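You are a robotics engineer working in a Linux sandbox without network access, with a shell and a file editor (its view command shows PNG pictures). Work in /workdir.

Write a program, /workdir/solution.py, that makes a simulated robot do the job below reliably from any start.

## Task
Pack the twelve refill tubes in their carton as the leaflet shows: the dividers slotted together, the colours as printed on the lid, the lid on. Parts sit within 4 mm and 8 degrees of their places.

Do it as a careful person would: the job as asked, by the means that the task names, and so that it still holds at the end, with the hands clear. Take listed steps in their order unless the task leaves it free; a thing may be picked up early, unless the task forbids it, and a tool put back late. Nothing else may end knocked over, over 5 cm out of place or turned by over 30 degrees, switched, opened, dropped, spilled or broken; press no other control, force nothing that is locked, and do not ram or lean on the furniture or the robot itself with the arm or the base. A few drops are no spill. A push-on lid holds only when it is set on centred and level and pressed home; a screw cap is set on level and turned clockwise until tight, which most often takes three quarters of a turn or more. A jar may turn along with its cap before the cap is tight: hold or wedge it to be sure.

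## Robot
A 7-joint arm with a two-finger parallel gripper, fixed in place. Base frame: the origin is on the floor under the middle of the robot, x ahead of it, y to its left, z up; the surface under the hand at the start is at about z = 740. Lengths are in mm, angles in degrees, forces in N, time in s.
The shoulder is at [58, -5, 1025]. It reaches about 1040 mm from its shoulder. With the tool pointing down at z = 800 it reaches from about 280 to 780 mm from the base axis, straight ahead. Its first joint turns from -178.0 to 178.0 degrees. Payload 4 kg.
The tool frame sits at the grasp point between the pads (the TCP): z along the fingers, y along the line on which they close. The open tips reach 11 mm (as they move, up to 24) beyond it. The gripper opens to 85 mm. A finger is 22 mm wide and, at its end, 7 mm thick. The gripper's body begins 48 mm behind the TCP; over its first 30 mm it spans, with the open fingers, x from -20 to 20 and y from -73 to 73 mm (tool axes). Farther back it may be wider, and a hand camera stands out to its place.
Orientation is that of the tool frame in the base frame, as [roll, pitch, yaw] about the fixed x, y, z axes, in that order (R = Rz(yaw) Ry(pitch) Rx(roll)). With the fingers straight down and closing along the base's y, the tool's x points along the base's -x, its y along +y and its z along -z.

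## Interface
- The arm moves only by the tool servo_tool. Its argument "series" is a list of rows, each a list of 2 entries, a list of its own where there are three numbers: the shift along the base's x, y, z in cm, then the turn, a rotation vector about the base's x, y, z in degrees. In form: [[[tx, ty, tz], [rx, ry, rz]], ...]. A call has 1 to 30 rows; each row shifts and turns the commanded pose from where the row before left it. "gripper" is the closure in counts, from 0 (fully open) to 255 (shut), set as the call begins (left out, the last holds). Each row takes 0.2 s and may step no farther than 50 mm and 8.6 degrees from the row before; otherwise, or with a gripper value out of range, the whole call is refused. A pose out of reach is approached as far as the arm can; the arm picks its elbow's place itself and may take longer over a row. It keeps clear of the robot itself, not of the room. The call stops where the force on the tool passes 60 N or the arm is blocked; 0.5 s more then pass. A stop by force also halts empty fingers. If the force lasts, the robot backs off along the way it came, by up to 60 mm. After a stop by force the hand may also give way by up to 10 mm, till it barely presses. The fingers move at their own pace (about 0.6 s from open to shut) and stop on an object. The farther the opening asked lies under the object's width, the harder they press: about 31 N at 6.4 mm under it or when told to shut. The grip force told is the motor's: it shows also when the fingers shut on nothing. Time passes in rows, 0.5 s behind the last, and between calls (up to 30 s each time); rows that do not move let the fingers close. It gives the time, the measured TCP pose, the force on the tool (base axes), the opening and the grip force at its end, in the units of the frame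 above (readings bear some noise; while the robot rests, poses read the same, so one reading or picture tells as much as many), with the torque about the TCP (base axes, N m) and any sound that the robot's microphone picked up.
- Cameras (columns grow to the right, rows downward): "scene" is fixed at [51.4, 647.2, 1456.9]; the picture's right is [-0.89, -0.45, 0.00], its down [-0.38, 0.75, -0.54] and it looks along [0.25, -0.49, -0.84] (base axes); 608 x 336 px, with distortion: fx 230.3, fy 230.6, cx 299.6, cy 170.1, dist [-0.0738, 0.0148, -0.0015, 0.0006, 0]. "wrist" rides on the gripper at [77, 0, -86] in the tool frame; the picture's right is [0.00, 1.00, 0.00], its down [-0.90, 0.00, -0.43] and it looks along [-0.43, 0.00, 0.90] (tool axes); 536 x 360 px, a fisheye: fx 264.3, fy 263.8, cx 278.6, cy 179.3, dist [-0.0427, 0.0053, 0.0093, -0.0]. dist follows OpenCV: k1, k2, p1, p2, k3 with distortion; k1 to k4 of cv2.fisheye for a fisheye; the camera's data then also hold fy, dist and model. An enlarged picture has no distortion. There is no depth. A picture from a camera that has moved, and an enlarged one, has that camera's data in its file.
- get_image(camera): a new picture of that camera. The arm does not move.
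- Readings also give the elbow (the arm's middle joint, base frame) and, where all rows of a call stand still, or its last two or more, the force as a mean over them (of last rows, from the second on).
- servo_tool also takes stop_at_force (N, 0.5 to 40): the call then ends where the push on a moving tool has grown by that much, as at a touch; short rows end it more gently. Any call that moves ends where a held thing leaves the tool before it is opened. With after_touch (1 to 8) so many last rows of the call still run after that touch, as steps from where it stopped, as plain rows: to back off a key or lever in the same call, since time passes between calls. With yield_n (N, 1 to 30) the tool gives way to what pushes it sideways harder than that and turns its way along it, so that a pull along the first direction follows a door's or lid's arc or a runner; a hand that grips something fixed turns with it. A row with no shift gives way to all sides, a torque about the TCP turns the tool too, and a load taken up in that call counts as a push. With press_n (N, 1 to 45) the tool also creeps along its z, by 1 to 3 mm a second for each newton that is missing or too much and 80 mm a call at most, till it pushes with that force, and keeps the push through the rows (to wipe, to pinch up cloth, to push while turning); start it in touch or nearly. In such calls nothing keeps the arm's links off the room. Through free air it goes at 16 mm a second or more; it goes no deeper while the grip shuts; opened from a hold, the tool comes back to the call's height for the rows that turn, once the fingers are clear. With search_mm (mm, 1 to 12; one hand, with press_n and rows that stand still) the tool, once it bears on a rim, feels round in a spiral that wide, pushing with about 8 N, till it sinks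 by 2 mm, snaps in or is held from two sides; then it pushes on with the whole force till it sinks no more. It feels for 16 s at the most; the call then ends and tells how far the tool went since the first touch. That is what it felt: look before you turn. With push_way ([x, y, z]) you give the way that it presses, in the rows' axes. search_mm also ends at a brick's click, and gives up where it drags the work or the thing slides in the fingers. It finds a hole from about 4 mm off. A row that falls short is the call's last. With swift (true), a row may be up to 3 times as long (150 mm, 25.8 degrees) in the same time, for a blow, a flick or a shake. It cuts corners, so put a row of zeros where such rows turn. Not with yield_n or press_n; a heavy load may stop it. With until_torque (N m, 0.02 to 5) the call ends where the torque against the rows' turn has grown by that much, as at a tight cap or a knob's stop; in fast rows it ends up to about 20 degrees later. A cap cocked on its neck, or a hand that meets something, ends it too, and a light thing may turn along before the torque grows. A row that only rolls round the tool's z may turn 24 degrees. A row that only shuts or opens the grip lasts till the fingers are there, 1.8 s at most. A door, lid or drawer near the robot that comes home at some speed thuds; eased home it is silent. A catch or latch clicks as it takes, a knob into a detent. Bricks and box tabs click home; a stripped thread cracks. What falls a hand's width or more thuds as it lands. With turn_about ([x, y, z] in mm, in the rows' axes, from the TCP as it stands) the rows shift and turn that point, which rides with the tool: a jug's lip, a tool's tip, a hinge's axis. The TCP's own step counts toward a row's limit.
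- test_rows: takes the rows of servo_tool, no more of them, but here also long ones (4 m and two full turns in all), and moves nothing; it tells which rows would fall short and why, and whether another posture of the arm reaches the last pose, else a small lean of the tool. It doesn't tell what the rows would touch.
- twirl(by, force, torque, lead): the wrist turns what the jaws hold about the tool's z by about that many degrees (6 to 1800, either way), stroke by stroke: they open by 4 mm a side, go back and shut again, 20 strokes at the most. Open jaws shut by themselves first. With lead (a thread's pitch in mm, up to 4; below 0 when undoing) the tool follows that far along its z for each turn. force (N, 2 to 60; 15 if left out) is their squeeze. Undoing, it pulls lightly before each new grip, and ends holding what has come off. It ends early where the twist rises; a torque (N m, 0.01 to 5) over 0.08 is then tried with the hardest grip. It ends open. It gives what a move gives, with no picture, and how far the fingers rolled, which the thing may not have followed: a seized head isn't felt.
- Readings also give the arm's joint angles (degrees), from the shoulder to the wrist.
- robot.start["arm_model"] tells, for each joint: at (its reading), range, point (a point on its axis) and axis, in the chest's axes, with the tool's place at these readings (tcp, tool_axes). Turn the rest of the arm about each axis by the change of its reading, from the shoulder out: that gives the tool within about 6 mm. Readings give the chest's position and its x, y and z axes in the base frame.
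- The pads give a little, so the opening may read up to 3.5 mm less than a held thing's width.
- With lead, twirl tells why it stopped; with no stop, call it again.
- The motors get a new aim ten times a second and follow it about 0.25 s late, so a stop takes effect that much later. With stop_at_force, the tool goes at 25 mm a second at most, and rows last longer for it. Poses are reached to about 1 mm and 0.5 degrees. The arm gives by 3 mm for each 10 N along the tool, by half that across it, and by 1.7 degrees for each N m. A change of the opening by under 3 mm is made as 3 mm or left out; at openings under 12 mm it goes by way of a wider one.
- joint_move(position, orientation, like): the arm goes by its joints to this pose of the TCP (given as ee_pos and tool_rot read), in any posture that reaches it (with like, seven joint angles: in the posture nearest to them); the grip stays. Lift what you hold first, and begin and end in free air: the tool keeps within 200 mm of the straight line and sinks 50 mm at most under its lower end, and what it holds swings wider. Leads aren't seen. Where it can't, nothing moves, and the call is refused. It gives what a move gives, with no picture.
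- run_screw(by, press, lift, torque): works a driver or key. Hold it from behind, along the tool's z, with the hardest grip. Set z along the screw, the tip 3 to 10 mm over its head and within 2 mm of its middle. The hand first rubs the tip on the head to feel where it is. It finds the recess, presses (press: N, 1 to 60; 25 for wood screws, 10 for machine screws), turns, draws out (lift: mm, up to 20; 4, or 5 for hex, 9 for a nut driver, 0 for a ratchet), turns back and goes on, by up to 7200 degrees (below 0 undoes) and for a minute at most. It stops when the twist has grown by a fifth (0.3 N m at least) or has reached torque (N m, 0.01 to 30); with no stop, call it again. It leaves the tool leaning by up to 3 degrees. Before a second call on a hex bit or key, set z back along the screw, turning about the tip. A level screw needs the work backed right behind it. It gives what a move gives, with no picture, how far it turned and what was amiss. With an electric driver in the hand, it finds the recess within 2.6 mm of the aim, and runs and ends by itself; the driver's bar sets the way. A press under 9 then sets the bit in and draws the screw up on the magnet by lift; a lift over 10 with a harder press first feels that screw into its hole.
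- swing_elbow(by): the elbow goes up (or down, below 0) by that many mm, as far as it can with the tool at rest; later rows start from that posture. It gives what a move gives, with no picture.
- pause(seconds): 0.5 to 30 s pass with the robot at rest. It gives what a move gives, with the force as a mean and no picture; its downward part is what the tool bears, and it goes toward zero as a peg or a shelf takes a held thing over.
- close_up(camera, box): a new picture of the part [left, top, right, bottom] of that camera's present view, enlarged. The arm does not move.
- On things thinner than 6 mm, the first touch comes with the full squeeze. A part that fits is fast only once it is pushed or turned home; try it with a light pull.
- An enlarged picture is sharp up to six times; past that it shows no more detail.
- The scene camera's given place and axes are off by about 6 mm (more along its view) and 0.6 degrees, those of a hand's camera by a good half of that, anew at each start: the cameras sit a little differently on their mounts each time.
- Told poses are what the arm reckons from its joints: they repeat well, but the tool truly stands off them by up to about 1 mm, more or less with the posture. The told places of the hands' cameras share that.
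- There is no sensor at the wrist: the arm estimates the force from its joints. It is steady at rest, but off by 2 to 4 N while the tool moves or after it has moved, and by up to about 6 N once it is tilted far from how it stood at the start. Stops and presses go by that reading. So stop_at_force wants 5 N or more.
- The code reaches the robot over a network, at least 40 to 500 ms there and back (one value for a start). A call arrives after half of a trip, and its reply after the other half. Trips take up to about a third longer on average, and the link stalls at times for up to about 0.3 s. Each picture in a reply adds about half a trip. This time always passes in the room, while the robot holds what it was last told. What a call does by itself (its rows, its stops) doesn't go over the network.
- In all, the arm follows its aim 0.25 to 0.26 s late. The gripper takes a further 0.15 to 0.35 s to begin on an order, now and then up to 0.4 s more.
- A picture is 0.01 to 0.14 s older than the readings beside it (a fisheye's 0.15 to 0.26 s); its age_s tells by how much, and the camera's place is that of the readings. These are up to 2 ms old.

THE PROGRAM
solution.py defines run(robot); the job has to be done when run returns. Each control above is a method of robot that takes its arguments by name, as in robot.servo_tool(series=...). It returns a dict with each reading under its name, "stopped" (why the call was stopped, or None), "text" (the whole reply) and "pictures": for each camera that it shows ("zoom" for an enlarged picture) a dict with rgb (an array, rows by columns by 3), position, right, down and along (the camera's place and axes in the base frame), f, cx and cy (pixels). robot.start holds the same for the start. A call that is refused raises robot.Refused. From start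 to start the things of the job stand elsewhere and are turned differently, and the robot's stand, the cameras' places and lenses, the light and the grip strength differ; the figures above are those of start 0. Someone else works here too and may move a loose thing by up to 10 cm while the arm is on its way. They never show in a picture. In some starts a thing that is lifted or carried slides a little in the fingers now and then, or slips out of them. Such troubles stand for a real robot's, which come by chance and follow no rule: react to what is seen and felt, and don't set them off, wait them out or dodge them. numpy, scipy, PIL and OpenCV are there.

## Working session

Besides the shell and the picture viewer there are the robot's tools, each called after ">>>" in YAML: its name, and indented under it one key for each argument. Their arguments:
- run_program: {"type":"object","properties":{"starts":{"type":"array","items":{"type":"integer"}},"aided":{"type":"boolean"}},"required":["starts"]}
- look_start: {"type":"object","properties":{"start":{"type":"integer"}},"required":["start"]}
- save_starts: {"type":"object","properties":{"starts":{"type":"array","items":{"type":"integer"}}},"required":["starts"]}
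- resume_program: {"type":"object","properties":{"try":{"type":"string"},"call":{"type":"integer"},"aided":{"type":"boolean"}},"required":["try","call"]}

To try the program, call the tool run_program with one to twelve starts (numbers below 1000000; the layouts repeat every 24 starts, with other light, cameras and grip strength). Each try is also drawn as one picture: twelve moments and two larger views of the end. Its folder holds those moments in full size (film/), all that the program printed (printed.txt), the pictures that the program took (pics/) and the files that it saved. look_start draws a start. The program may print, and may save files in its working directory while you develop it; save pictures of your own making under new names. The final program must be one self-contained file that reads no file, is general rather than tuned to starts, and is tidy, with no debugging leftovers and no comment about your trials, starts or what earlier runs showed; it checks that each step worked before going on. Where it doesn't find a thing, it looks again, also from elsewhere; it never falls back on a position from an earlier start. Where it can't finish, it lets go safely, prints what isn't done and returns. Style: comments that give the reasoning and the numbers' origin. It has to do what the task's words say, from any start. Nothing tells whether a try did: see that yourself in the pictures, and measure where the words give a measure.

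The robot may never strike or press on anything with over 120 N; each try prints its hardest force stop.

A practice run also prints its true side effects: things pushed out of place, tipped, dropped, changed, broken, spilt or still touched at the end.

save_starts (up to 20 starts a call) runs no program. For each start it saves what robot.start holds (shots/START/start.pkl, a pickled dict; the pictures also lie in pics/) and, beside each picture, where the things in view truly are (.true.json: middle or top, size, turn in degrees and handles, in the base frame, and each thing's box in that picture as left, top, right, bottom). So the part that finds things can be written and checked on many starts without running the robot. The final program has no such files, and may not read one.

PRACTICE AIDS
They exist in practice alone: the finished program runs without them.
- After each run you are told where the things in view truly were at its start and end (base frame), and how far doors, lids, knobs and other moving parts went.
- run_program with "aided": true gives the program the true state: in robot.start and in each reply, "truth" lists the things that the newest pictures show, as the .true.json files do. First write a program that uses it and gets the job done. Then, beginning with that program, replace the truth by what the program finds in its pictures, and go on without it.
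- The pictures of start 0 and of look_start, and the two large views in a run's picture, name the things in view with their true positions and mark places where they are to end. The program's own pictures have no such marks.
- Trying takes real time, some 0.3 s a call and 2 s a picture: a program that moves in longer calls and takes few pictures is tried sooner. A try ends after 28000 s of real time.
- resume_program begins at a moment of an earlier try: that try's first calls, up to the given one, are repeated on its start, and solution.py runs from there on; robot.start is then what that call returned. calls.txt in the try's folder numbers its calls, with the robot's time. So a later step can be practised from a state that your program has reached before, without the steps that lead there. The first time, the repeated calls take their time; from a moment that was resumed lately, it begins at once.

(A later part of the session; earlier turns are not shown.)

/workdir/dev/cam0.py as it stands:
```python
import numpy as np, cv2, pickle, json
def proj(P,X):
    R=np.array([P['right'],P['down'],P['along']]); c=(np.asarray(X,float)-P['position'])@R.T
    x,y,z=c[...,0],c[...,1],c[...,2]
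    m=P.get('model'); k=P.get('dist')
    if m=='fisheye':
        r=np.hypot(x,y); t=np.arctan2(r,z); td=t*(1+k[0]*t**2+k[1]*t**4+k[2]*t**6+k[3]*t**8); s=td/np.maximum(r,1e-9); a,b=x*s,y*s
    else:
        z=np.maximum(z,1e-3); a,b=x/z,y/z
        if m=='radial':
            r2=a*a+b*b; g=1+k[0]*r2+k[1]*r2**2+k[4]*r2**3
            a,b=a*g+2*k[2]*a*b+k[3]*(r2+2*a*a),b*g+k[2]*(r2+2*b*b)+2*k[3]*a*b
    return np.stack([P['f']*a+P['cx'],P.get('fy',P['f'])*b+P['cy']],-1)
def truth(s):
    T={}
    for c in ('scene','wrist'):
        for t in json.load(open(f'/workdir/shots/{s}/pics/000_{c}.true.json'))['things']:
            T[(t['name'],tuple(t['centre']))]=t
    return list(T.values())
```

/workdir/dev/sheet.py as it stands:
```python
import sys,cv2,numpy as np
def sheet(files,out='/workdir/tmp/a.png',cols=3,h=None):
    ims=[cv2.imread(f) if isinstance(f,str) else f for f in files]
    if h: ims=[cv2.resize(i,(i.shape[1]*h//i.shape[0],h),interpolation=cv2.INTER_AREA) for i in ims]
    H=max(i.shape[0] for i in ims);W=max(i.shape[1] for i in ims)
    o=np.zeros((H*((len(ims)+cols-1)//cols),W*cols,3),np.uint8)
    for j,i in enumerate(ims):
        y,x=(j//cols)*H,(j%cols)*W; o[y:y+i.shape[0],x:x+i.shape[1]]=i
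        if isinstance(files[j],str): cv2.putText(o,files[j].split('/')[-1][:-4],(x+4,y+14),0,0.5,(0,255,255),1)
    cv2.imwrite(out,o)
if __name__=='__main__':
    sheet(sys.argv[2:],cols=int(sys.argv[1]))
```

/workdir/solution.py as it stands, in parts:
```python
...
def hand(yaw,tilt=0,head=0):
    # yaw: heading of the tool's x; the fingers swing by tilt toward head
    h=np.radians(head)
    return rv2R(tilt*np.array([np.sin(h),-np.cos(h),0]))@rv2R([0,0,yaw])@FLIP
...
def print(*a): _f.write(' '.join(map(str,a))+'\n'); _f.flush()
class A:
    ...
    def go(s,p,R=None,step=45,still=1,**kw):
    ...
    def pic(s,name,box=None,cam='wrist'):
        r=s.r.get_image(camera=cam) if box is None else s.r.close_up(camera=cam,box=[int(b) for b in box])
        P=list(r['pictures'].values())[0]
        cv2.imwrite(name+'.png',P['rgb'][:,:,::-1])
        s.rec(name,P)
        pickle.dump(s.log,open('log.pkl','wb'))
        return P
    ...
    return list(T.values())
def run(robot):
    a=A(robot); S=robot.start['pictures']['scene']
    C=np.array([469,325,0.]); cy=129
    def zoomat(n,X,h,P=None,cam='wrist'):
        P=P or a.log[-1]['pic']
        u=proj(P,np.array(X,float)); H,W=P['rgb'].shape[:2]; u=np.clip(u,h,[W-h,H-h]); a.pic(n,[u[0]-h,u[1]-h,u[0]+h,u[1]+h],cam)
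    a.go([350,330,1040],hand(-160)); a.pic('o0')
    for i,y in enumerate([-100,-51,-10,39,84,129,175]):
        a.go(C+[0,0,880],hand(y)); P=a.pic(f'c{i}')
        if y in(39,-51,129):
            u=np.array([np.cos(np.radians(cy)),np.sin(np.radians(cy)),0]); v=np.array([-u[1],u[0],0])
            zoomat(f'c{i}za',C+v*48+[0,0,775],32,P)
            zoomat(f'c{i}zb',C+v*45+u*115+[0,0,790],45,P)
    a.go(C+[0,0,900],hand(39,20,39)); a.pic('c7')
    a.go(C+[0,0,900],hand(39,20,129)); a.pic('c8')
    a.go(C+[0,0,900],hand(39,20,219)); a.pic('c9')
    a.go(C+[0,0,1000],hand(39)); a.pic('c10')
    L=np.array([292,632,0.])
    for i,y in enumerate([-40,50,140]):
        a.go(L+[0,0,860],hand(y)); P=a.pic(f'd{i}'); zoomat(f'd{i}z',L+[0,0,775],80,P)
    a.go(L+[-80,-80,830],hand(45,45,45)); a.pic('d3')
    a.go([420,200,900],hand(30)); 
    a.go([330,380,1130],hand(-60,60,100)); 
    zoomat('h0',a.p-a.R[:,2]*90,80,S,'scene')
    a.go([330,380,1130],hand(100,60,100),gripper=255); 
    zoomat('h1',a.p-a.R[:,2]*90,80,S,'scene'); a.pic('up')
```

View /workdir/tmp/a.png

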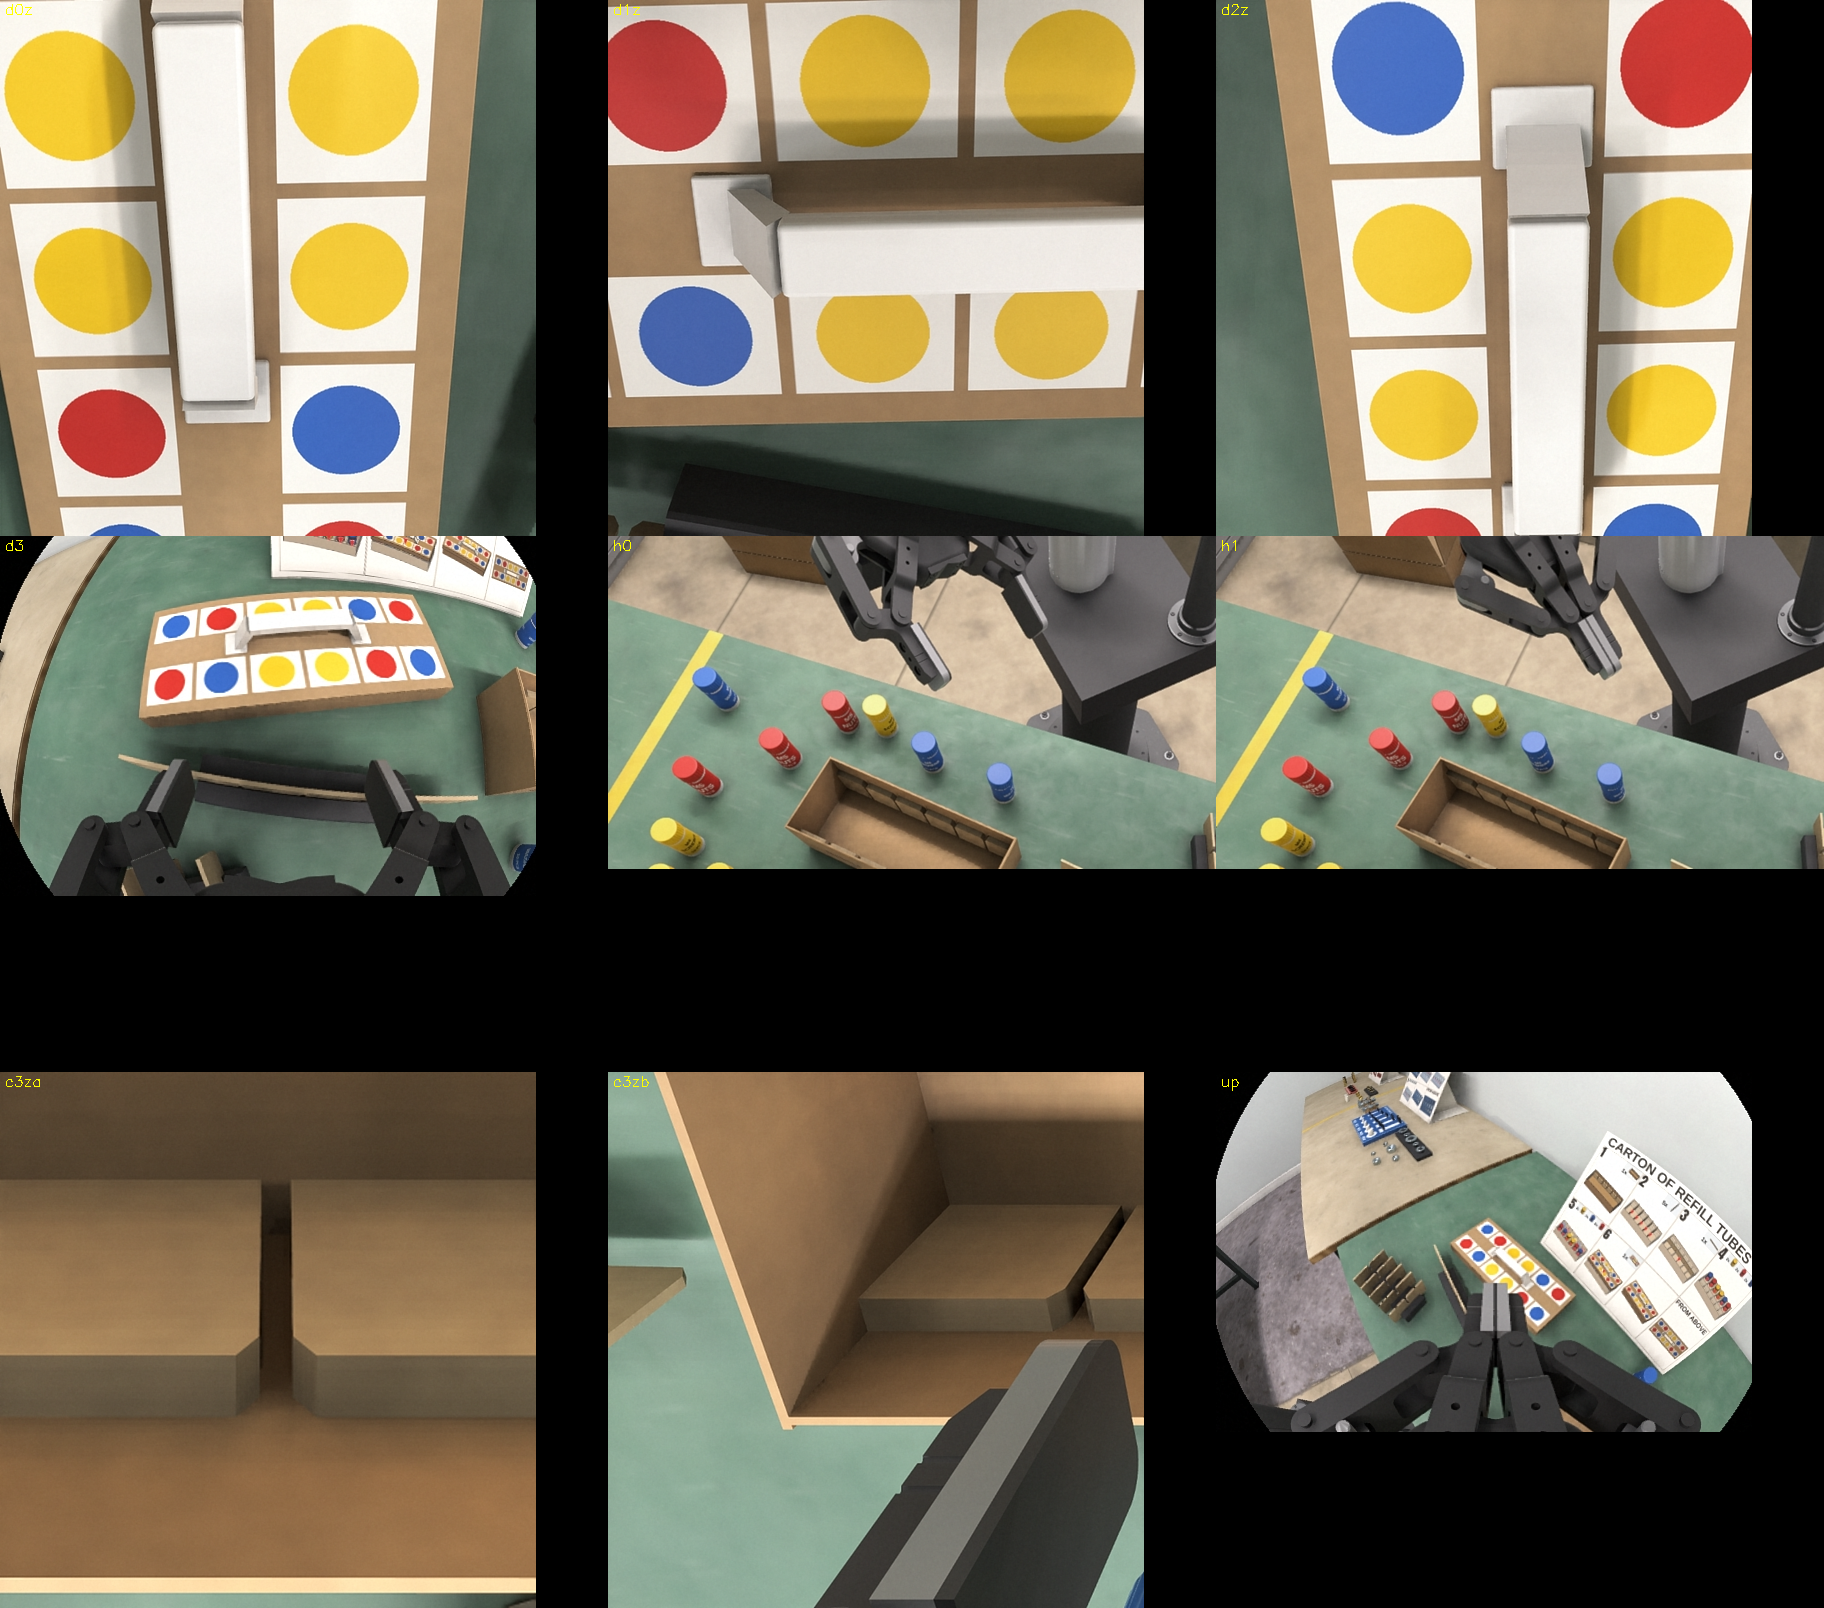

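```bash
cd /workdir; cat > dev/calib0.py <<'E'
import numpy as np, cv2, pickle,sys
from cam0 import proj
from scipy.spatial.transform import Rotation as Rot
from scipy.optimize import least_squares
from scipy.ndimage import map_coordinates
def corr(P,d):
    R=np.array([P['right'],P['down'],P['along']]).T
    Q=dict(P); Q['position']=P['position']+R@d[:3]; R=R@Rot.from_rotvec(np.radians(d[3:])).as_matrix()
    Q['right'],Q['down'],Q['along']=R.T; return Q
def place(X,x):
    c,s=np.cos(np.radians(x[3])),np.sin(np.radians(x[3])); return X@np.array([[c,s,0],[-s,c,0],[0,0,1]])+x[:3]
def rim(L,W):
    X=[];N=[]
    for s in(-1,1):
        for u in np.arange(-126,127,6): X.append([u,s*W,0]);N.append([0,s,0])
        for v in np.arange(-48,49,4): X.append([s*L,v,0]);N.append([s,0,0])
    return np.array(X,float),np.array(N,float)
def measure(P,x,L,W,rng):
    X,N=rim(L,W); g=P['rgb'].astype(np.float32); g=g[...,0]
    T=np.cross(N,[0,0,1]); u=proj(P,place(X,x)); t=proj(P,place(X+T,x))-u; t/=np.linalg.norm(t,axis=1)[:,None]; n=np.c_[t[:,1],-t[:,0]]
    w=np.abs(((proj(P,place(X+N,x))-u)*n).sum(1))
    s=np.arange(-rng,rng+.01,0.1)
    def I(o):
        q=u[:,None]+n[:,None]*(s[None]+o[:,None])[...,None]
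        return sum(map_coordinates(g,[q[...,1]+k*t[:,1,None],q[...,0]+k*t[:,0,None]],order=3,prefilter=False) for k in(-1,0,1))/3
    a=I(-w+.5)-I(-w-.5); b=I(w-.5)-I(w+.5)
    sc=a+b-0.3*np.abs(a-b); k=sc.argmax(1); ok=(sc.max(1)>15)&(k>0)&(k<len(s)-1)&(u[:,0]>5)&(u[:,0]<530)&(u[:,1]>5)&(u[:,1]<355)
    ok&=~((u[:,1]>215)&(np.abs(u[:,0]-275)>75)&(np.abs(u[:,0]-275)<90+(u[:,1]-215)*1.2+40))&(u[:,1]<330)
    return np.nonzero(ok)[0],(u+n*s[k][:,None])[ok],n[ok]
def calib(Ps,x0,fixdim=False):
    p=np.r_[x0,np.zeros(6),132.5,52.5]
    for it,rng in enumerate((9,5,2,2)):
        M=[measure(corr(P,p[4:10]),p[:4],p[10],p[11],rng) for P in Ps]
        def res(p):
            X,_=rim(p[10],p[11])
            return [((proj(corr(P,p[4:10]),place(X[i],p[:4]))-u)*n).sum(1) for P,(i,u,n) in zip(Ps,M)]
        p=least_squares(lambda p:np.concatenate(res(p)+[p[4:7]/30,p[7:10]/3,(p[10:]-[132.5,52.5])*(100 if fixdim else .1)]),p,loss='cauchy',f_scale=1 if it<2 else .4).x
    return p,res(p),M
if __name__=='__main__':
    log=pickle.load(open('/workdir/runs/007_start18/log.pkl','rb')); D={l['name']:l for l in log}
    np.set_printoptions(precision=2,suppress=True,linewidth=150)
    for names in ([f'c{i}' for i in range(11)],['c1','c3','c5'],['c3','c5'],['c1','c3','c5','c10'],['c3','c7','c8','c9']):
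        Ps=[D[n]['pic'] for n in names]
        p,r,M=calib(Ps,[469,325,810,129],len(names)<11); print(names,p); print([(len(a),round(np.median(np.abs(a)),2)) for a in r])
        if len(names)==11:
            np.save('/workdir/tmp/p18.npy',p)
            for n,P,(i,u,nn) in zip(names,Ps,M):
                X,_=rim(p[10],p[11]); Q=corr(P,p[4:10])
                x=least_squares(lambda x:((proj(Q,place(X[i],x))-u)*nn).sum(1),p[:4],loss='cauchy',f_scale=.4)
                print(n,x.x-p[:4],np.median(np.abs(x.fun)))
    for l in log[:5]:
        P=l['pic']; R=Rot.from_euler('xyz',l['rot'],degrees=True).as_matrix(); print(l['name'],(P['position']-l['ee'])@R,P['along']@R)
E
cd dev; python3 calib0.py
```

```text
['c0', 'c1', 'c2', 'c3', 'c4', 'c5', 'c6', 'c7', 'c8', 'c9', 'c10'] [469.14 325.5  810.88 128.59   0.71  -0.54  -0.24   0.26  -0.3    0.28 131.34  51.5 ]
[(109, np.float64(0.1)), (107, np.float64(0.1)), (104, np.float64(0.1)), (97, np.float64(0.1)), (100, np.float64(0.11)), (107, np.float64(0.1)), (106, np.float64(0.15)), (99, np.float64(0.21)), (114, np.float64(0.11)), (135, np.float64(0.1)), (136, np.float64(0.1))]
c0 [-0.01  0.06 -0.19  0.07] 0.08174242591710866
c1 [ 0.13 -0.22  0.17  0.02] 0.07917979702338052
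c2 [ 0.07  0.16  0.05 -0.04] 0.07491172465412742
c3 [-0.09  0.09  0.02  0.04] 0.056879709116154156
c4 [ 0.05 -0.11  0.21 -0.05] 0.0703846626744204
c5 [-0.06  0.23  0.09 -0.06] 0.07836035596152008
c6 [-0.06 -0.15 -0.02 -0.11] 0.08079072271742807
c7 [0.18 0.03 0.29 0.01] 0.2318177234854339
c8 [ 0.13 -0.17 -0.03  0.01] 0.09379346441175909
c9 [ 0.07 -0.07  0.09  0.04] 0.06994881320369029
c10 [-0.1   0.11 -0.12 -0.01] 0.07202197620695931
['c1', 'c3', 'c5'] [469.14 325.55 808.56 128.93  -0.16  -1.73   0.3    0.22  -0.05  -0.   132.5   51.98]
[(107, np.float64(0.1)), (96, np.float64(0.09)), (107, np.float64(0.1))]
['c3', 'c5'] [469.08 325.49 809.61 128.93  -0.4   -1.21  -0.57   0.22   0.     0.01 132.5   51.96]
[(97, np.float64(0.1)), (107, np.float64(0.1))]
['c1', 'c3', 'c5', 'c10'] [469.16 325.56 818.43 128.68   0.19   2.37  -8.61   0.17  -0.16   0.23 132.5   51.95]
[(107, np.float64(0.11)), (96, np.float64(0.09)), (107, np.float64(0.1)), (136, np.float64(0.29))]
['c3', 'c7', 'c8', 'c9'] [468.71 325.65 810.16 128.61   0.38  -0.86  -1.02   0.19  -0.32   0.27 132.5   51.97]
[(96, np.float64(0.1)), (99, np.float64(0.2)), (113, np.float64(0.1)), (134, np.float64(0.1))]
start_scene [-323.6   195.93 -415.76] [ 0.12 -0.25  0.96]
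start_wrist [ 76.1    0.75 -86.5 ] [-0.43 -0.    0.9 ]
o0 [ 76.64   0.97 -86.37] [-0.43 -0.    0.9 ]
c0 [ 76.36  -0.59 -86.6 ] [-0.43  0.    0.9 ]
c1 [ 76.7   -0.41 -86.53] [-0.43 -0.    0.9 ]
```

```bash
cd /workdir/dev; cat > t1.py <<'E'
from calib0 import *
np.set_printoptions(precision=2,suppress=True,linewidth=150)
for run in ('007_start18','005_start19'):
  log=pickle.load(open(f'/workdir/runs/{run}/log.pkl','rb'))
  for l in log:
    if l['name'] in('start_scene','h0','h1') or 'z' in l['name']: continue
    P=l['pic']; R=Rot.from_euler('xyz',l['rot'],degrees=True).as_matrix(); C=np.array([P['right'],P['down'],P['along']]).T
    Cn=np.array([[0,1,0],[-0.9025,0,-0.4306],[-0.4306,0,0.9025]]).T
    print(l['name'],(P['position']-l['ee'])@R,np.degrees(Rot.from_matrix(R.T@C@Cn.T).as_rotvec()),l['q'],P['age_s'])
for s in range(0,24,3):
    d=pickle.load(open(f'/workdir/shots/{s}/start.pkl','rb')); P=d['pictures']['wrist'];R=Rot.from_euler('xyz',d['tool_rot'],degrees=True).as_matrix();C=np.array([P['right'],P['down'],P['along']]).T
    m=d['arm_model']
    print(s,(P['position']-d['ee_pos'])@R,np.degrees(Rot.from_matrix(R.T@C@Cn.T).as_rotvec()),np.array(m['tcp'])+[0,0,1025]-d['ee_pos'],P['cx'],P['cy'],P['dist'])
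E
python3 t1.py
```

```text
start_wrist [ 76.1    0.75 -86.5 ] [0.09 0.12 0.04] [87.3, 20.4, -0.6, 82.4, 0.2, 77.2, 92.0] 0.247
o0 [ 76.64   0.97 -86.37] [0.05 0.   0.1 ] [51.8, 18.6, 4.7, 85.0, -1.3, 76.6, 152.7] 0.225
c0 [ 76.36  -0.59 -86.6 ] [-0.07  0.08 -0.05] [73.2, 52.9, 68.3, 86.0, -50.0, 75.7, -99.8] 0.226
c1 [ 76.7   -0.41 -86.53] [-0.01 -0.03  0.11] [69.5, 47.8, 57.8, 86.1, -42.1, 69.7, -56.0] 0.232
c2 [ 77.06  -0.45 -86.43] [ 0.   -0.03  0.1 ] [65.7, 44.1, 48.5, 86.3, -35.0, 65.2, -20.7] 0.234
c3 [ 77.3  -0.3 -86.5] [ 0.02 -0.05  0.11] [59.2, 40.8, 35.8, 85.8, -25.7, 61.7, 21.3] 0.222
c4 [ 77.26   0.33 -86.63] [ 0.07 -0.04  0.13] [52.8, 38.9, 24.3, 85.5, -17.3, 59.4, 59.7] 0.244
c5 [ 77.02   0.95 -86.13] [0.1  0.   0.08] [45.9, 37.7, 12.6, 85.0, -8.9, 58.2, 97.4] 0.243
c6 [ 76.5    0.7  -86.27] [0.04 0.04 0.08] [38.5, 37.9, 0.2, 84.4, 0.0, 58.0, 136.9] 0.221
c7 [ 77.48  -0.15 -86.02] [-0.04 -0.04 -0.  ] [62.5, 28.7, 34.4, 107.0, -33.5, 32.7, 30.7] 0.248
c8 [ 77.61   0.23 -86.33] [ 0.06 -0.01  0.07] [42.1, 40.2, 26.3, 83.2, -38.0, 71.1, 34.7] 0.238
c9 [ 77.45  -0.18 -86.78] [ 0.01 -0.06 -0.01] [52.2, 53.9, 33.6, 57.2, -22.0, 95.2, 15.0] 0.222
c10 [ 77.75  -0.21 -86.13] [ 0.02 -0.13  0.05] [59.2, 33.7, 37.6, 73.9, -20.4, 78.7, 16.8] 0.229
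d0 [ 77.16  -0.77 -86.73] [-0.06 -0.05  0.01] [84.2, 64.7, 50.0, 42.9, -44.2, 85.3, -92.5] 0.227
d1 [ 77.57   0.47 -86.4 ] [ 0.   -0.01  0.12] [80.5, 62.3, 35.6, 42.2, -31.3, 82.0, -7.1] 0.233
d2 [ 76.4    0.88 -86.54] [ 0.05 -0.01  0.09] [76.0, 60.9, 20.6, 41.5, -18.1, 79.9, 77.4] 0.251
d3 [ 77.81   0.15 -85.81] [ 0.02 -0.02 -0.02] [112.1, 44.7, 31.5, 117.5, -51.2, -14.5, 3.7] 0.232
up [ 77.37   0.65 -86.02] [-0.01  0.01  0.17] [51.7, 9.7, 36.9, 111.5, -70.2, 74.6, 114.8] 0.25
c0 [ 76.6    0.61 -86.7 ] [-0.06  0.01 -0.07] [23.1, 41.0, -55.0, 83.0, 34.2, 73.7, 146.0] 0.199
c1 [ 76.75   0.48 -86.4 ] [-0.03  0.02 -0.08] [24.9, 47.1, -50.5, 90.5, 40.0, 61.9, 141.0] 0.207
c2 [ 75.6    0.31 -87.  ] [ 0.02 -0.01 -0.02] [21.7, 91.6, -117.5, 90.4, 91.3, 117.5, 175.6] 0.213
s0 [ 76.85   0.17 -86.13] [-0.07  0.01 -0.01] [49.3, 61.2, -85.5, 92.5, 61.1, 84.7, 78.5] 0.212
s1 [ 76.12   0.12 -86.37] [ 0.06 -0.07 -0.02] [49.9, 74.0, -94.8, 95.4, 73.4, 93.1, 161.3] 0.205
l0 [ 76.81   0.54 -86.4 ] [-0.05  0.07 -0.03] [63.6, 66.9, -76.4, 57.0, 63.5, 91.9, 76.5] 0.207
l1 [ 77.56   0.99 -86.42] [-0.09  0.08 -0.1 ] [67.4, 61.3, -65.3, 93.7, 85.5, 74.2, 37.8] 0.228
d0 [ 77.25   0.45 -86.64] [-0.07 -0.02 -0.02] [58.0, 64.1, -73.4, 53.5, 68.4, 88.3, 86.5] 0.23
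g255 [ 77.     0.52 -86.72] [-0.01  0.06  0.01] [58.0, 64.0, -73.4, 53.7, 68.5, 88.3, 86.3] 0.211
g200 [ 77.     0.52 -86.72] [-0.01  0.07  0.  ] [58.0, 64.0, -73.4, 53.7, 68.5, 88.3, 86.3] 0.206
g128 [ 77.     0.52 -86.72] [-0.01  0.07  0.  ] [58.0, 64.0, -73.4, 53.7, 68.5, 88.3, 86.3] 0.227
0 [ 78.1   0.8 -86.4] [ 0.12 -0.   -0.05] [-0.2 -0.2  0.1] 278.6 179.3 [-0.04  0.01  0.01 -0.  ]
3 [ 76.2   -0.28 -86.6 ] [0.05 0.05 0.09] [ 0.  -0.1  0.4] 278.6 179.3 [-0.04  0.01  0.01 -0.  ]
6 [ 76.5   -0.95 -87.  ] [ 0.04  0.07 -0.04] [0.3 0.  0.3] 278.6 179.3 [-0.04  0.01  0.01 -0.  ]
9 [ 77.5    0.94 -86.8 ] [-0.05  0.04  0.06] [0.1 0.  0.2] 278.6 179.3 [-0.04  0.01  0.01 -0.  ]
12 [ 76.65   0.93 -86.63] [ 0.07  0.04 -0.  ] [ 0.2 -0.2  0.1] 278.6 179.3 [-0.04  0.01  0.01 -0.  ]
15 [ 76.7   -0.67 -86.9 ] [-0.01 -0.02  0.04] [ 0.2 -0.2  0.4] 278.6 179.3 [-0.04  0.01  0.01 -0.  ]
18 [ 76.1    0.75 -86.5 ] [0.09 0.12 0.04] [ 0.4 -0.1  0.2] 278.6 179.3 [-0.04  0.01  0.01 -0.  ]
21 [ 77.9   0.2 -86.3] [ 0.07 -0.01  0.06] [-0.2 -0.2  0.1] 278.6 179.3 [-0.04  0.01  0.01 -0.  ]
```

```bash
cd /workdir/dev; cat > meas.py <<'E'
from calib0 import *
np.set_printoptions(precision=2,suppress=True,linewidth=150)
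log=pickle.load(open('/workdir/runs/007_start18/log.pkl','rb')); D={l['name']:l for l in log}; p=np.load('/workdir/tmp/p18.npy')
def cam(n): return corr(D[n]['pic'],p[4:10])
def ray(P,u):
    a=(np.array(u,float)-[P['cx'],P['cy']])/[P['f'],P.get('fy',P['f'])]
    if P.get('model')=='fisheye':
        td=np.hypot(*a);t=td;k=P['dist']
        for _ in range(10): t=td/(1+k[0]*t**2+k[1]*t**4+k[2]*t**6+k[3]*t**8)
        d=np.r_[a/td*np.sin(t),np.cos(t)]
    else: d=np.r_[a,1]
    d=d@np.array([P['right'],P['down'],P['along']]); return P['position'],d/np.linalg.norm(d)
def loc(x,o,d):
    R=Rot.from_euler('z',x[3],degrees=True).as_matrix(); return (o-[x[0],x[1],0])@R,d@R
def hit(n,u,ax,val,x=p):
    o,d=loc(x,*ray(cam(n),u)); return o+d*(val-o[ax])/d[ax]
def tri(obs,x=p):
    A=0;b=0
    for n,u in obs:
        o,d=loc(x,*ray(cam(n),u)); M=np.eye(3)-np.outer(d,d);A=A+M;b=b+M@o
    return np.linalg.solve(A,b)
def ortho(n,x,z,ext,res,plane=2):
    I,J=np.meshgrid(np.arange(ext[0],ext[1],res),np.arange(ext[3],ext[2],-res))
    X=np.stack([I,J,0*I+z],-1) if plane==2 else np.stack([I,0*I+z,J],-1)
    uv=proj(cam(n),place(X,[x[0],x[1],0,x[3]])).astype(np.float32)
    return cv2.remap(D[n]['pic']['rgb'][:,:,::-1],uv[...,0],uv[...,1],cv2.INTER_CUBIC)
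if __name__=='__main__':
    a=hit('c3za',[262,108],2,742.9);print('floor',a,hit('c3za',[291,108],2,742.9))
    for u in([237,283],[317,283],[261,264],[293,264]): print(hit('c3za',u,1,a[1]))
    z=hit('c3za',[237,283],1,a[1])[2]; print('back',hit('c3za',[237,345],2,z)); print('rim',hit('c3za',[237,506],2,p[2]),hit('c3za',[237,520],2,p[2]))
    print('end',hit('c3zb',[253,227],1,a[1]),hit('c3zb',[440,225],1,a[1]),hit('c3zb',[483,225],1,a[1]),hit('c3zb',[341,133],1,a[1]),hit('c3zb',[513,134],1,a[1]),hit('c3zb',[527,134],1,a[1]))
    print('corner',hit('c3zb',[176,356],2,p[2]),hit('c3zb',[186,345],2,p[2]))
    # lid dots
    print('dots',tri([('d0z',[353,277]),('d1z',[257,81]),('d2z',[196,258])]),tri([('d0z',[353,90]),('d1z',[462,75]),('d2z',[207,415])]),tri([('d0z',[92,280]),('d2z',[457,252])]),tri([('d0z',[111,433]),('d1z',[88,336]),('d2z',[470,59])]))
    print('bar',tri([('d0z',[254,399]),('d1z',[172,222]),('d2z',[293,225])]),tri([('d0z',[181,400]),('d1z',[174,295]),('d2z',[372,225])]))
    print('bar2',tri([('d0z',[243,25]),('d2z',[300,535])]),tri([('d0z',[153,25]),('d2z',[366,533])]))
E
python3 meas.py; cd ../runs/007_start18;  python3 ../../dev/sheet.py 3 c1za.png c5za.png c1zb.png c5zb.png d0.png d1.png
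```

```text
floor [  1.38  43.92 742.9 ] [ -2.3   43.92 742.9 ]
[  3.87  43.92 782.81]
[ -4.84  43.92 782.8 ]
[  1.28  43.92 779.03]
[ -2.26  43.92 779.02]
back [  3.93  52.06 782.81]
rim [  3.45  51.25 810.88] [  3.46  52.98 810.88]
end [130.2   43.92 783.15] [ 92.35  43.92 782.36] [ 83.56  43.92 782.35] [131.01  43.92 743.02] [ 89.94  43.92 743.45] [ 86.61  43.92 743.45]
corner [131.9   53.81 810.88] [129.33  51.26 810.88]
dots [353.12 -52.31 755.76] [307.17 -62.72 755.36] [362.19 -94.66 768.2 ] [391.37 -70.38 809.63]
bar [372.53 -57.09 786.38] [372.27 -65.02 803.04]
bar2 [294.19 -69.81 794.56] [297.36 -85.45 793.95]
```

View /workdir/tmp/a.png

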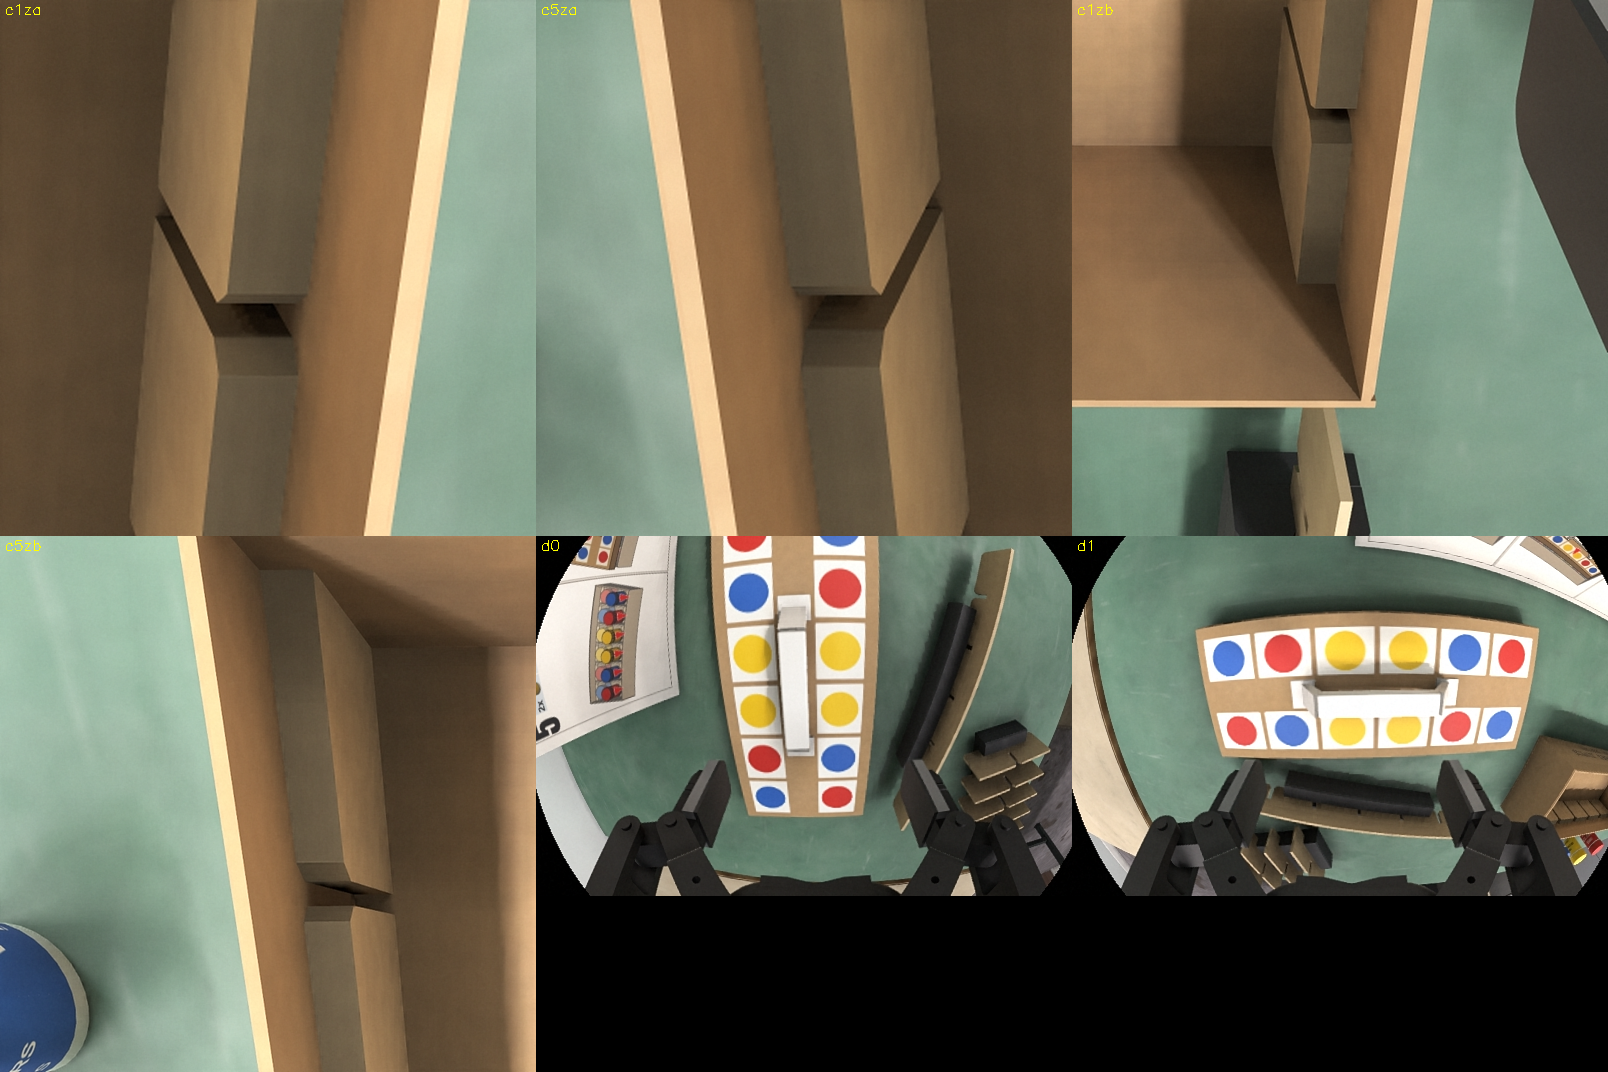

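```bash
cd /workdir/dev; cat > meas2.py <<'E'
from meas import *
from sheet import sheet
# rim strips in zooms
for n in('c1za','c5za','c3za','c1zb','c5zb','c3zb'):
    for kind,ext in(('v',[-3,3,46,58]),('v',[105,115,46,58]),('u',[125,137,30,40])):
        im=ortho(n,p,p[2],ext,0.05)[...,2].astype(float)
        if im.min()<=0: continue
        pr=im.mean(1)[::-1] if kind=='v' else im.mean(0); g=np.gradient(pr); o=ext[2] if kind=='v' else ext[0]
        print(n,kind,o+g.argmax()*.05,o+g.argmin()*.05)
obs=[]
for n in('d0','d1','d2','d3'):
    P=cam(n); hsv=cv2.cvtColor(P['rgb'],cv2.COLOR_RGB2HSV); m=((hsv[...,1]>150)&(hsv[...,2]>150)).astype(np.uint8)
    k,lab,st,c=cv2.connectedComponentsWithStats(m)
    for i in range(1,k):
        if st[i,4]>300:
            ct=max(cv2.findContours((lab==i).astype(np.uint8),cv2.RETR_EXTERNAL,cv2.CHAIN_APPROX_NONE)[0],key=len)[:,0]
            e=cv2.fitEllipse(ct)
            if abs(st[i,4]/(np.pi/4*(e[1][0]+1)*(e[1][1]+1))-1)<0.03 and ct[:,1].min()>0: obs.append((n,ct))
def rays(n,ct): 
    r=[ray(cam(n),u) for u in ct]; return r[0][0],np.array([a[1] for a in r])
O=[rays(*o) for o in obs]
def res(q):
    out=[]
    for o,d in O:
        o,d=loc([q[0],q[1],0,q[3]],o,d); X=o+d*((q[2]-o[2])/d[:,2])[:,None]; c=X.mean(0)
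        cc=np.array([(np.floor(c[0]/q[4])+.5)*q[4],np.sign(c[1])*q[5]]); r=np.linalg.norm(X[:,:2]-cc,axis=1)-q[6]
        out.append(r if abs(c[1])<60 and abs(c[0])<140 else r*0)
    return np.concatenate(out)
best=min((least_squares(res,[292+dx,632+dy,758,a,44,31,14],loss='soft_l1') for a in(-30,-40) for dx,dy in((0,0),(10,-10),(-10,10))),key=lambda r:r.cost)
q=best.x; print(len(O),q,np.std(best.fun)); np.save('/workdir/tmp/lid18.npy',q)
def grid(im,ext,res):
    im=im.copy()
    for a in range(int(np.ceil(ext[0]/10))*10,ext[1],10): cv2.line(im,(int((a-ext[0])/res),0),(int((a-ext[0])/res),im.shape[0]),(255,0,255) if a%50==0 else (200,200,0),1)
    for a in range(int(np.ceil(ext[2]/10))*10,ext[3],10): cv2.line(im,(0,int((ext[3]-a)/res)),(im.shape[1],int((ext[3]-a)/res)),(255,0,255) if a%50==0 else (200,200,0),1)
    return im
e=[-150,150,-70,70]; e2=[-150,150,720,820]
sheet([grid(ortho('d1',q,q[2],e,.33),e,.33),grid(ortho('d3',q,-57 if 1 else 0,e2,.33,1),e2,.33),grid(ortho('d0',q,790,e,.33),e,.33),grid(ortho('d2',q,790,e,.33),e,.33),grid(ortho('d1',q,790,e,.33),e,.33),grid(ortho('d3',q,-8,e2,.33,1),e2,.33)],cols=2)
print('bar end',tri([('d0z',[254,399]),('d1z',[172,222])],q),tri([('d0z',[181,400]),('d1z',[174,295])],q),tri([('d0z',[153,25]),('d2z',[372,225])],q),tri([('d0z',[243,25]),('d2z',[293,225])],q))
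E
python3 meas2.py
```

```text
c1za v 50.85 53.2
c5za v 49.9 52.2
c1zb v 50.95 53.3
c1zb u 131.1 133.0
c5zb v 49.9 52.3
c3zb v 51.15 53.05
c3zb u 130.4 132.25
40 [280.93 657.49 767.96 -39.11  43.92  30.77  12.75] 0.5306948527776156
bar end [ -1.25  -3.26 777.47] [ 10.06   3.16 809.71] [ 63.87  27.52 638.11] [ 63.15  -4.55 637.58]
```

View /workdir/tmp/a.png

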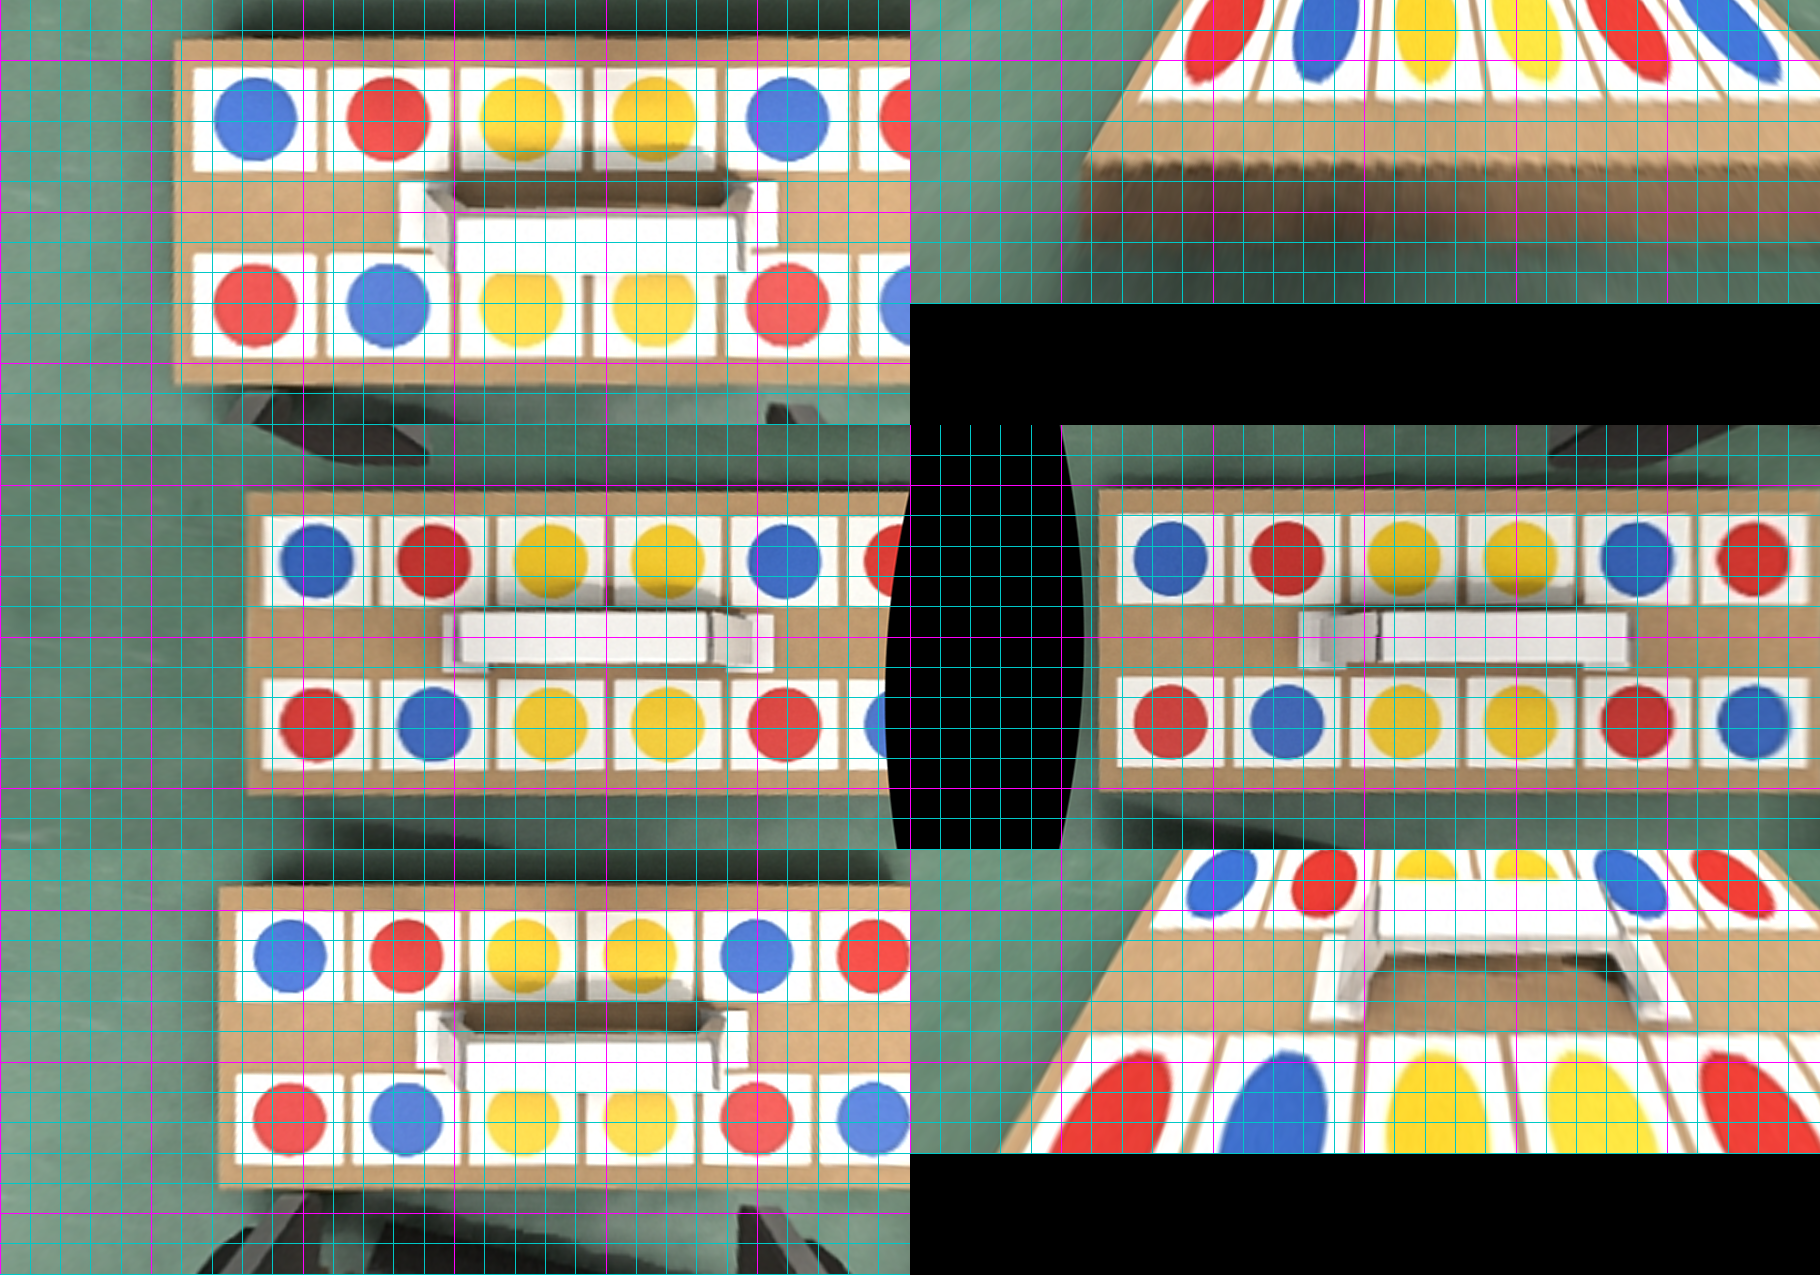

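```bash
cd /workdir; python3 - <<'E'
s=open('solution.py').read()
s=s[:s.index('def run(robot)')]
open('dev/base2.py','w').write(s)
open('solution.py','w').write(s+'''
def run(robot):
    a=A(robot); S=robot.start['pictures']['scene']
    def zoomat(n,X,h,P=None,cam='wrist'):
        P=P or a.log[-1]['pic']
        u=proj(P,np.array(X,float)); H,W=P['rgb'].shape[:2]; u=np.clip(u,h,[W-h,H-h]); a.pic(n,[u[0]-h,u[1]-h,u[0]+h,u[1]+h],cam)
    def campos(P): return P['position']-a.R@[77,0,-86.4]
    # hand outline
    c=S['position']; T=c+S['along']*420+S['right']*60
    v=(c-T)/np.linalg.norm(c-T); z=np.cross(v,[0,1,0.]); z/=np.linalg.norm(z); z*=np.sign(z@[-1,0,0])
    print(T,v,z)
    R=np.c_[v,np.cross(z,v),z]
    robot.joint_move(position=[350,300,1100],orientation=[180,0,40],like=[45,20,0,80,0,80,0])
    a.last=robot.joint_move(position=list(T),orientation=list(Rot.from_matrix(R).as_euler('xyz',degrees=True)))
    for g in (0,155,245):
        a.go(a.p,gripper=g,still=4); zoomat(f'f{g}',a.p-z*25,60,S,'scene')
    a.last=robot.servo_tool(series=[[[0,0,0],list(z*18)]]*5+[[[0,0,0],[0,0,0]]]); print(a.last['text'])
    zoomat('side',a.p-z*110,140,S,'scene'); a.pic('up')
    a.last=robot.joint_move(position=[150,450,1000],orientation=[180,0,70],like=[80,20,0,80,0,80,0]); print(a.last['text'])
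    a.go([68,539,880],hand(64),gripper=0); a.pic('s0')
    a.go([68,539,880],hand(154)); a.pic('s1')
    a.go([110,520,860],hand(-26,20,154)); P=a.pic('s2'); zoomat('s2z',[126,511,770],90,P)
    a.go([226,541,900],hand(37)); a.pic('l0')
    a.go([160,490,850],hand(37,30,37)); P=a.pic('l1'); zoomat('l1z',[226+60,541-80,770],70,P)
    a.go([226,541,880],hand(-53)); a.pic('l2')
    a.go([400,400,950],hand(45))
    for d in ([0,0,0],[0,0,0],[.5,0,0],[.5,0,0],[.5,0,0],[-.5,0,0],[-.5,0,0],[-.5,0,0],[0,1,0],[0,-1,0],[0,0,-30],[0,0,30],[0,0,-30],[0,0,0]):
        p0=a.p; a.last=robot.servo_tool(series=[[list(np.array(d)/10),[0,0,0]],[[0,0,0],[0,0,0]]]); print(d,np.round(a.p-p0,2),a.last['ee_pos'],a.last['tool_rot'],a.last['contact_force'])
    a.go([195,405,850],hand(45),gripper=255)
    a.go([195,405,780],hand(45))
    a.go([195,405,750],hand(45),step=3,still=0,stop_at_force=6); print(a.last['text'])
    a.last=robot.pause(seconds=1); print(a.last['text'])
    a.go([195,405,850],hand(45)); a.pic('t0')
    print(robot.swing_elbow(by=200)['text'])
''')
E
```

```text
(no output)
```

>>> run_program:
  starts: [18]
  aided: true

```text
start 18: the program crashed; ended at 6 s after 2 calls; force stops 0; side effects: none; picture: runs/008_start18/film.png
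truly, at the start (base frame, mm): tube carton middle [469.0, 325.0, 775.0], turned 129.0 degrees; short divider middle [11.0, 567.0, 770.0], turned 64.0 degrees; short divider middle [40.0, 553.0, 770.0], turned 64.0 degrees; short divider middle [68.0, 539.0, 770.0], turned 64.0 degrees; short divider middle [97.0, 525.0, 770.0], turned 64.0 degrees; short divider middle [126.0, 511.0, 770.0], turned 64.0 degrees; long divider middle [226.0, 541.0, 770.0], turned -53.0 degrees; red refill tube middle [573.0, 122.0, 770.0], turned -100.0 degrees; blue refill tube middle [609.0, 422.0, 770.0], turned -118.0 degrees; yellow refill tube middle [690.0, 273.0, 770.0], turned -16.0 degrees; yellow refill tube middle [434.0, 134.0, 770.0], turned 134.0 degrees; red refill tube middle [644.0, 366.0, 770.0], turned 82.0 degrees; blue refill tube middle [326.0, 301.0, 770.0], turned -45.0 degrees; blue refill tube middle [624.0, -8.0, 770.0], turned 168.0 degrees; red refill tube middle [685.0, 113.0, 770.0], turned 78.0 degrees; yellow refill tube middle [755.0, 243.0, 770.0], turned -153.0 degrees
truly, at the end (base frame, mm): tube carton middle [469.0, 325.0, 775.0], turned 129.0 degrees; short divider middle [11.0, 567.0, 770.0], turned 64.0 degrees; short divider middle [40.0, 553.0, 770.0], turned 64.0 degrees; short divider middle [68.0, 539.0, 770.0], turned 64.0 degrees; short divider middle [97.0, 525.0, 770.0], turned 64.0 degrees; short divider middle [126.0, 511.0, 770.0], turned 64.0 degrees; long divider middle [226.0, 541.0, 770.0], turned -53.0 degrees; red refill tube middle [573.0, 122.0, 770.0], turned -100.0 degrees; blue refill tube middle [609.0, 422.0, 770.0], turned -118.0 degrees; yellow refill tube middle [690.0, 273.0, 770.0], turned -16.0 degrees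; yellow refill tube middle [434.0, 134.0, 770.0], turned 134.0 degrees; red refill tube middle [644.0, 366.0, 770.0], turned 82.0 degrees; blue refill tube middle [326.0, 301.0, 770.0], turned -45.0 degrees; blue refill tube middle [624.0, -8.0, 770.0], turned 168.0 degrees; red refill tube middle [685.0, 113.0, 770.0], turned 78.0 degrees; yellow refill tube middle [755.0, 243.0, 770.0], turned -153.0 degrees
Traceback (most recent call last):
  File "solution.py", line 85, in run
    a.last=robot.joint_move(position=list(T),orientation=list(Rot.from_matrix(R).as_euler('xyz',degrees=True)))
           ~~~~~~~~~~~~~~~~^^^^^^^^^^^^^^^^^^^^^^^^^^^^^^^^^^^^^^^^^^^^^^^^^^^^^^^^^^^^^^^^^^^^^^^^^^^^^^^^^^^^
Refused: it found no way there; nothing moved
```

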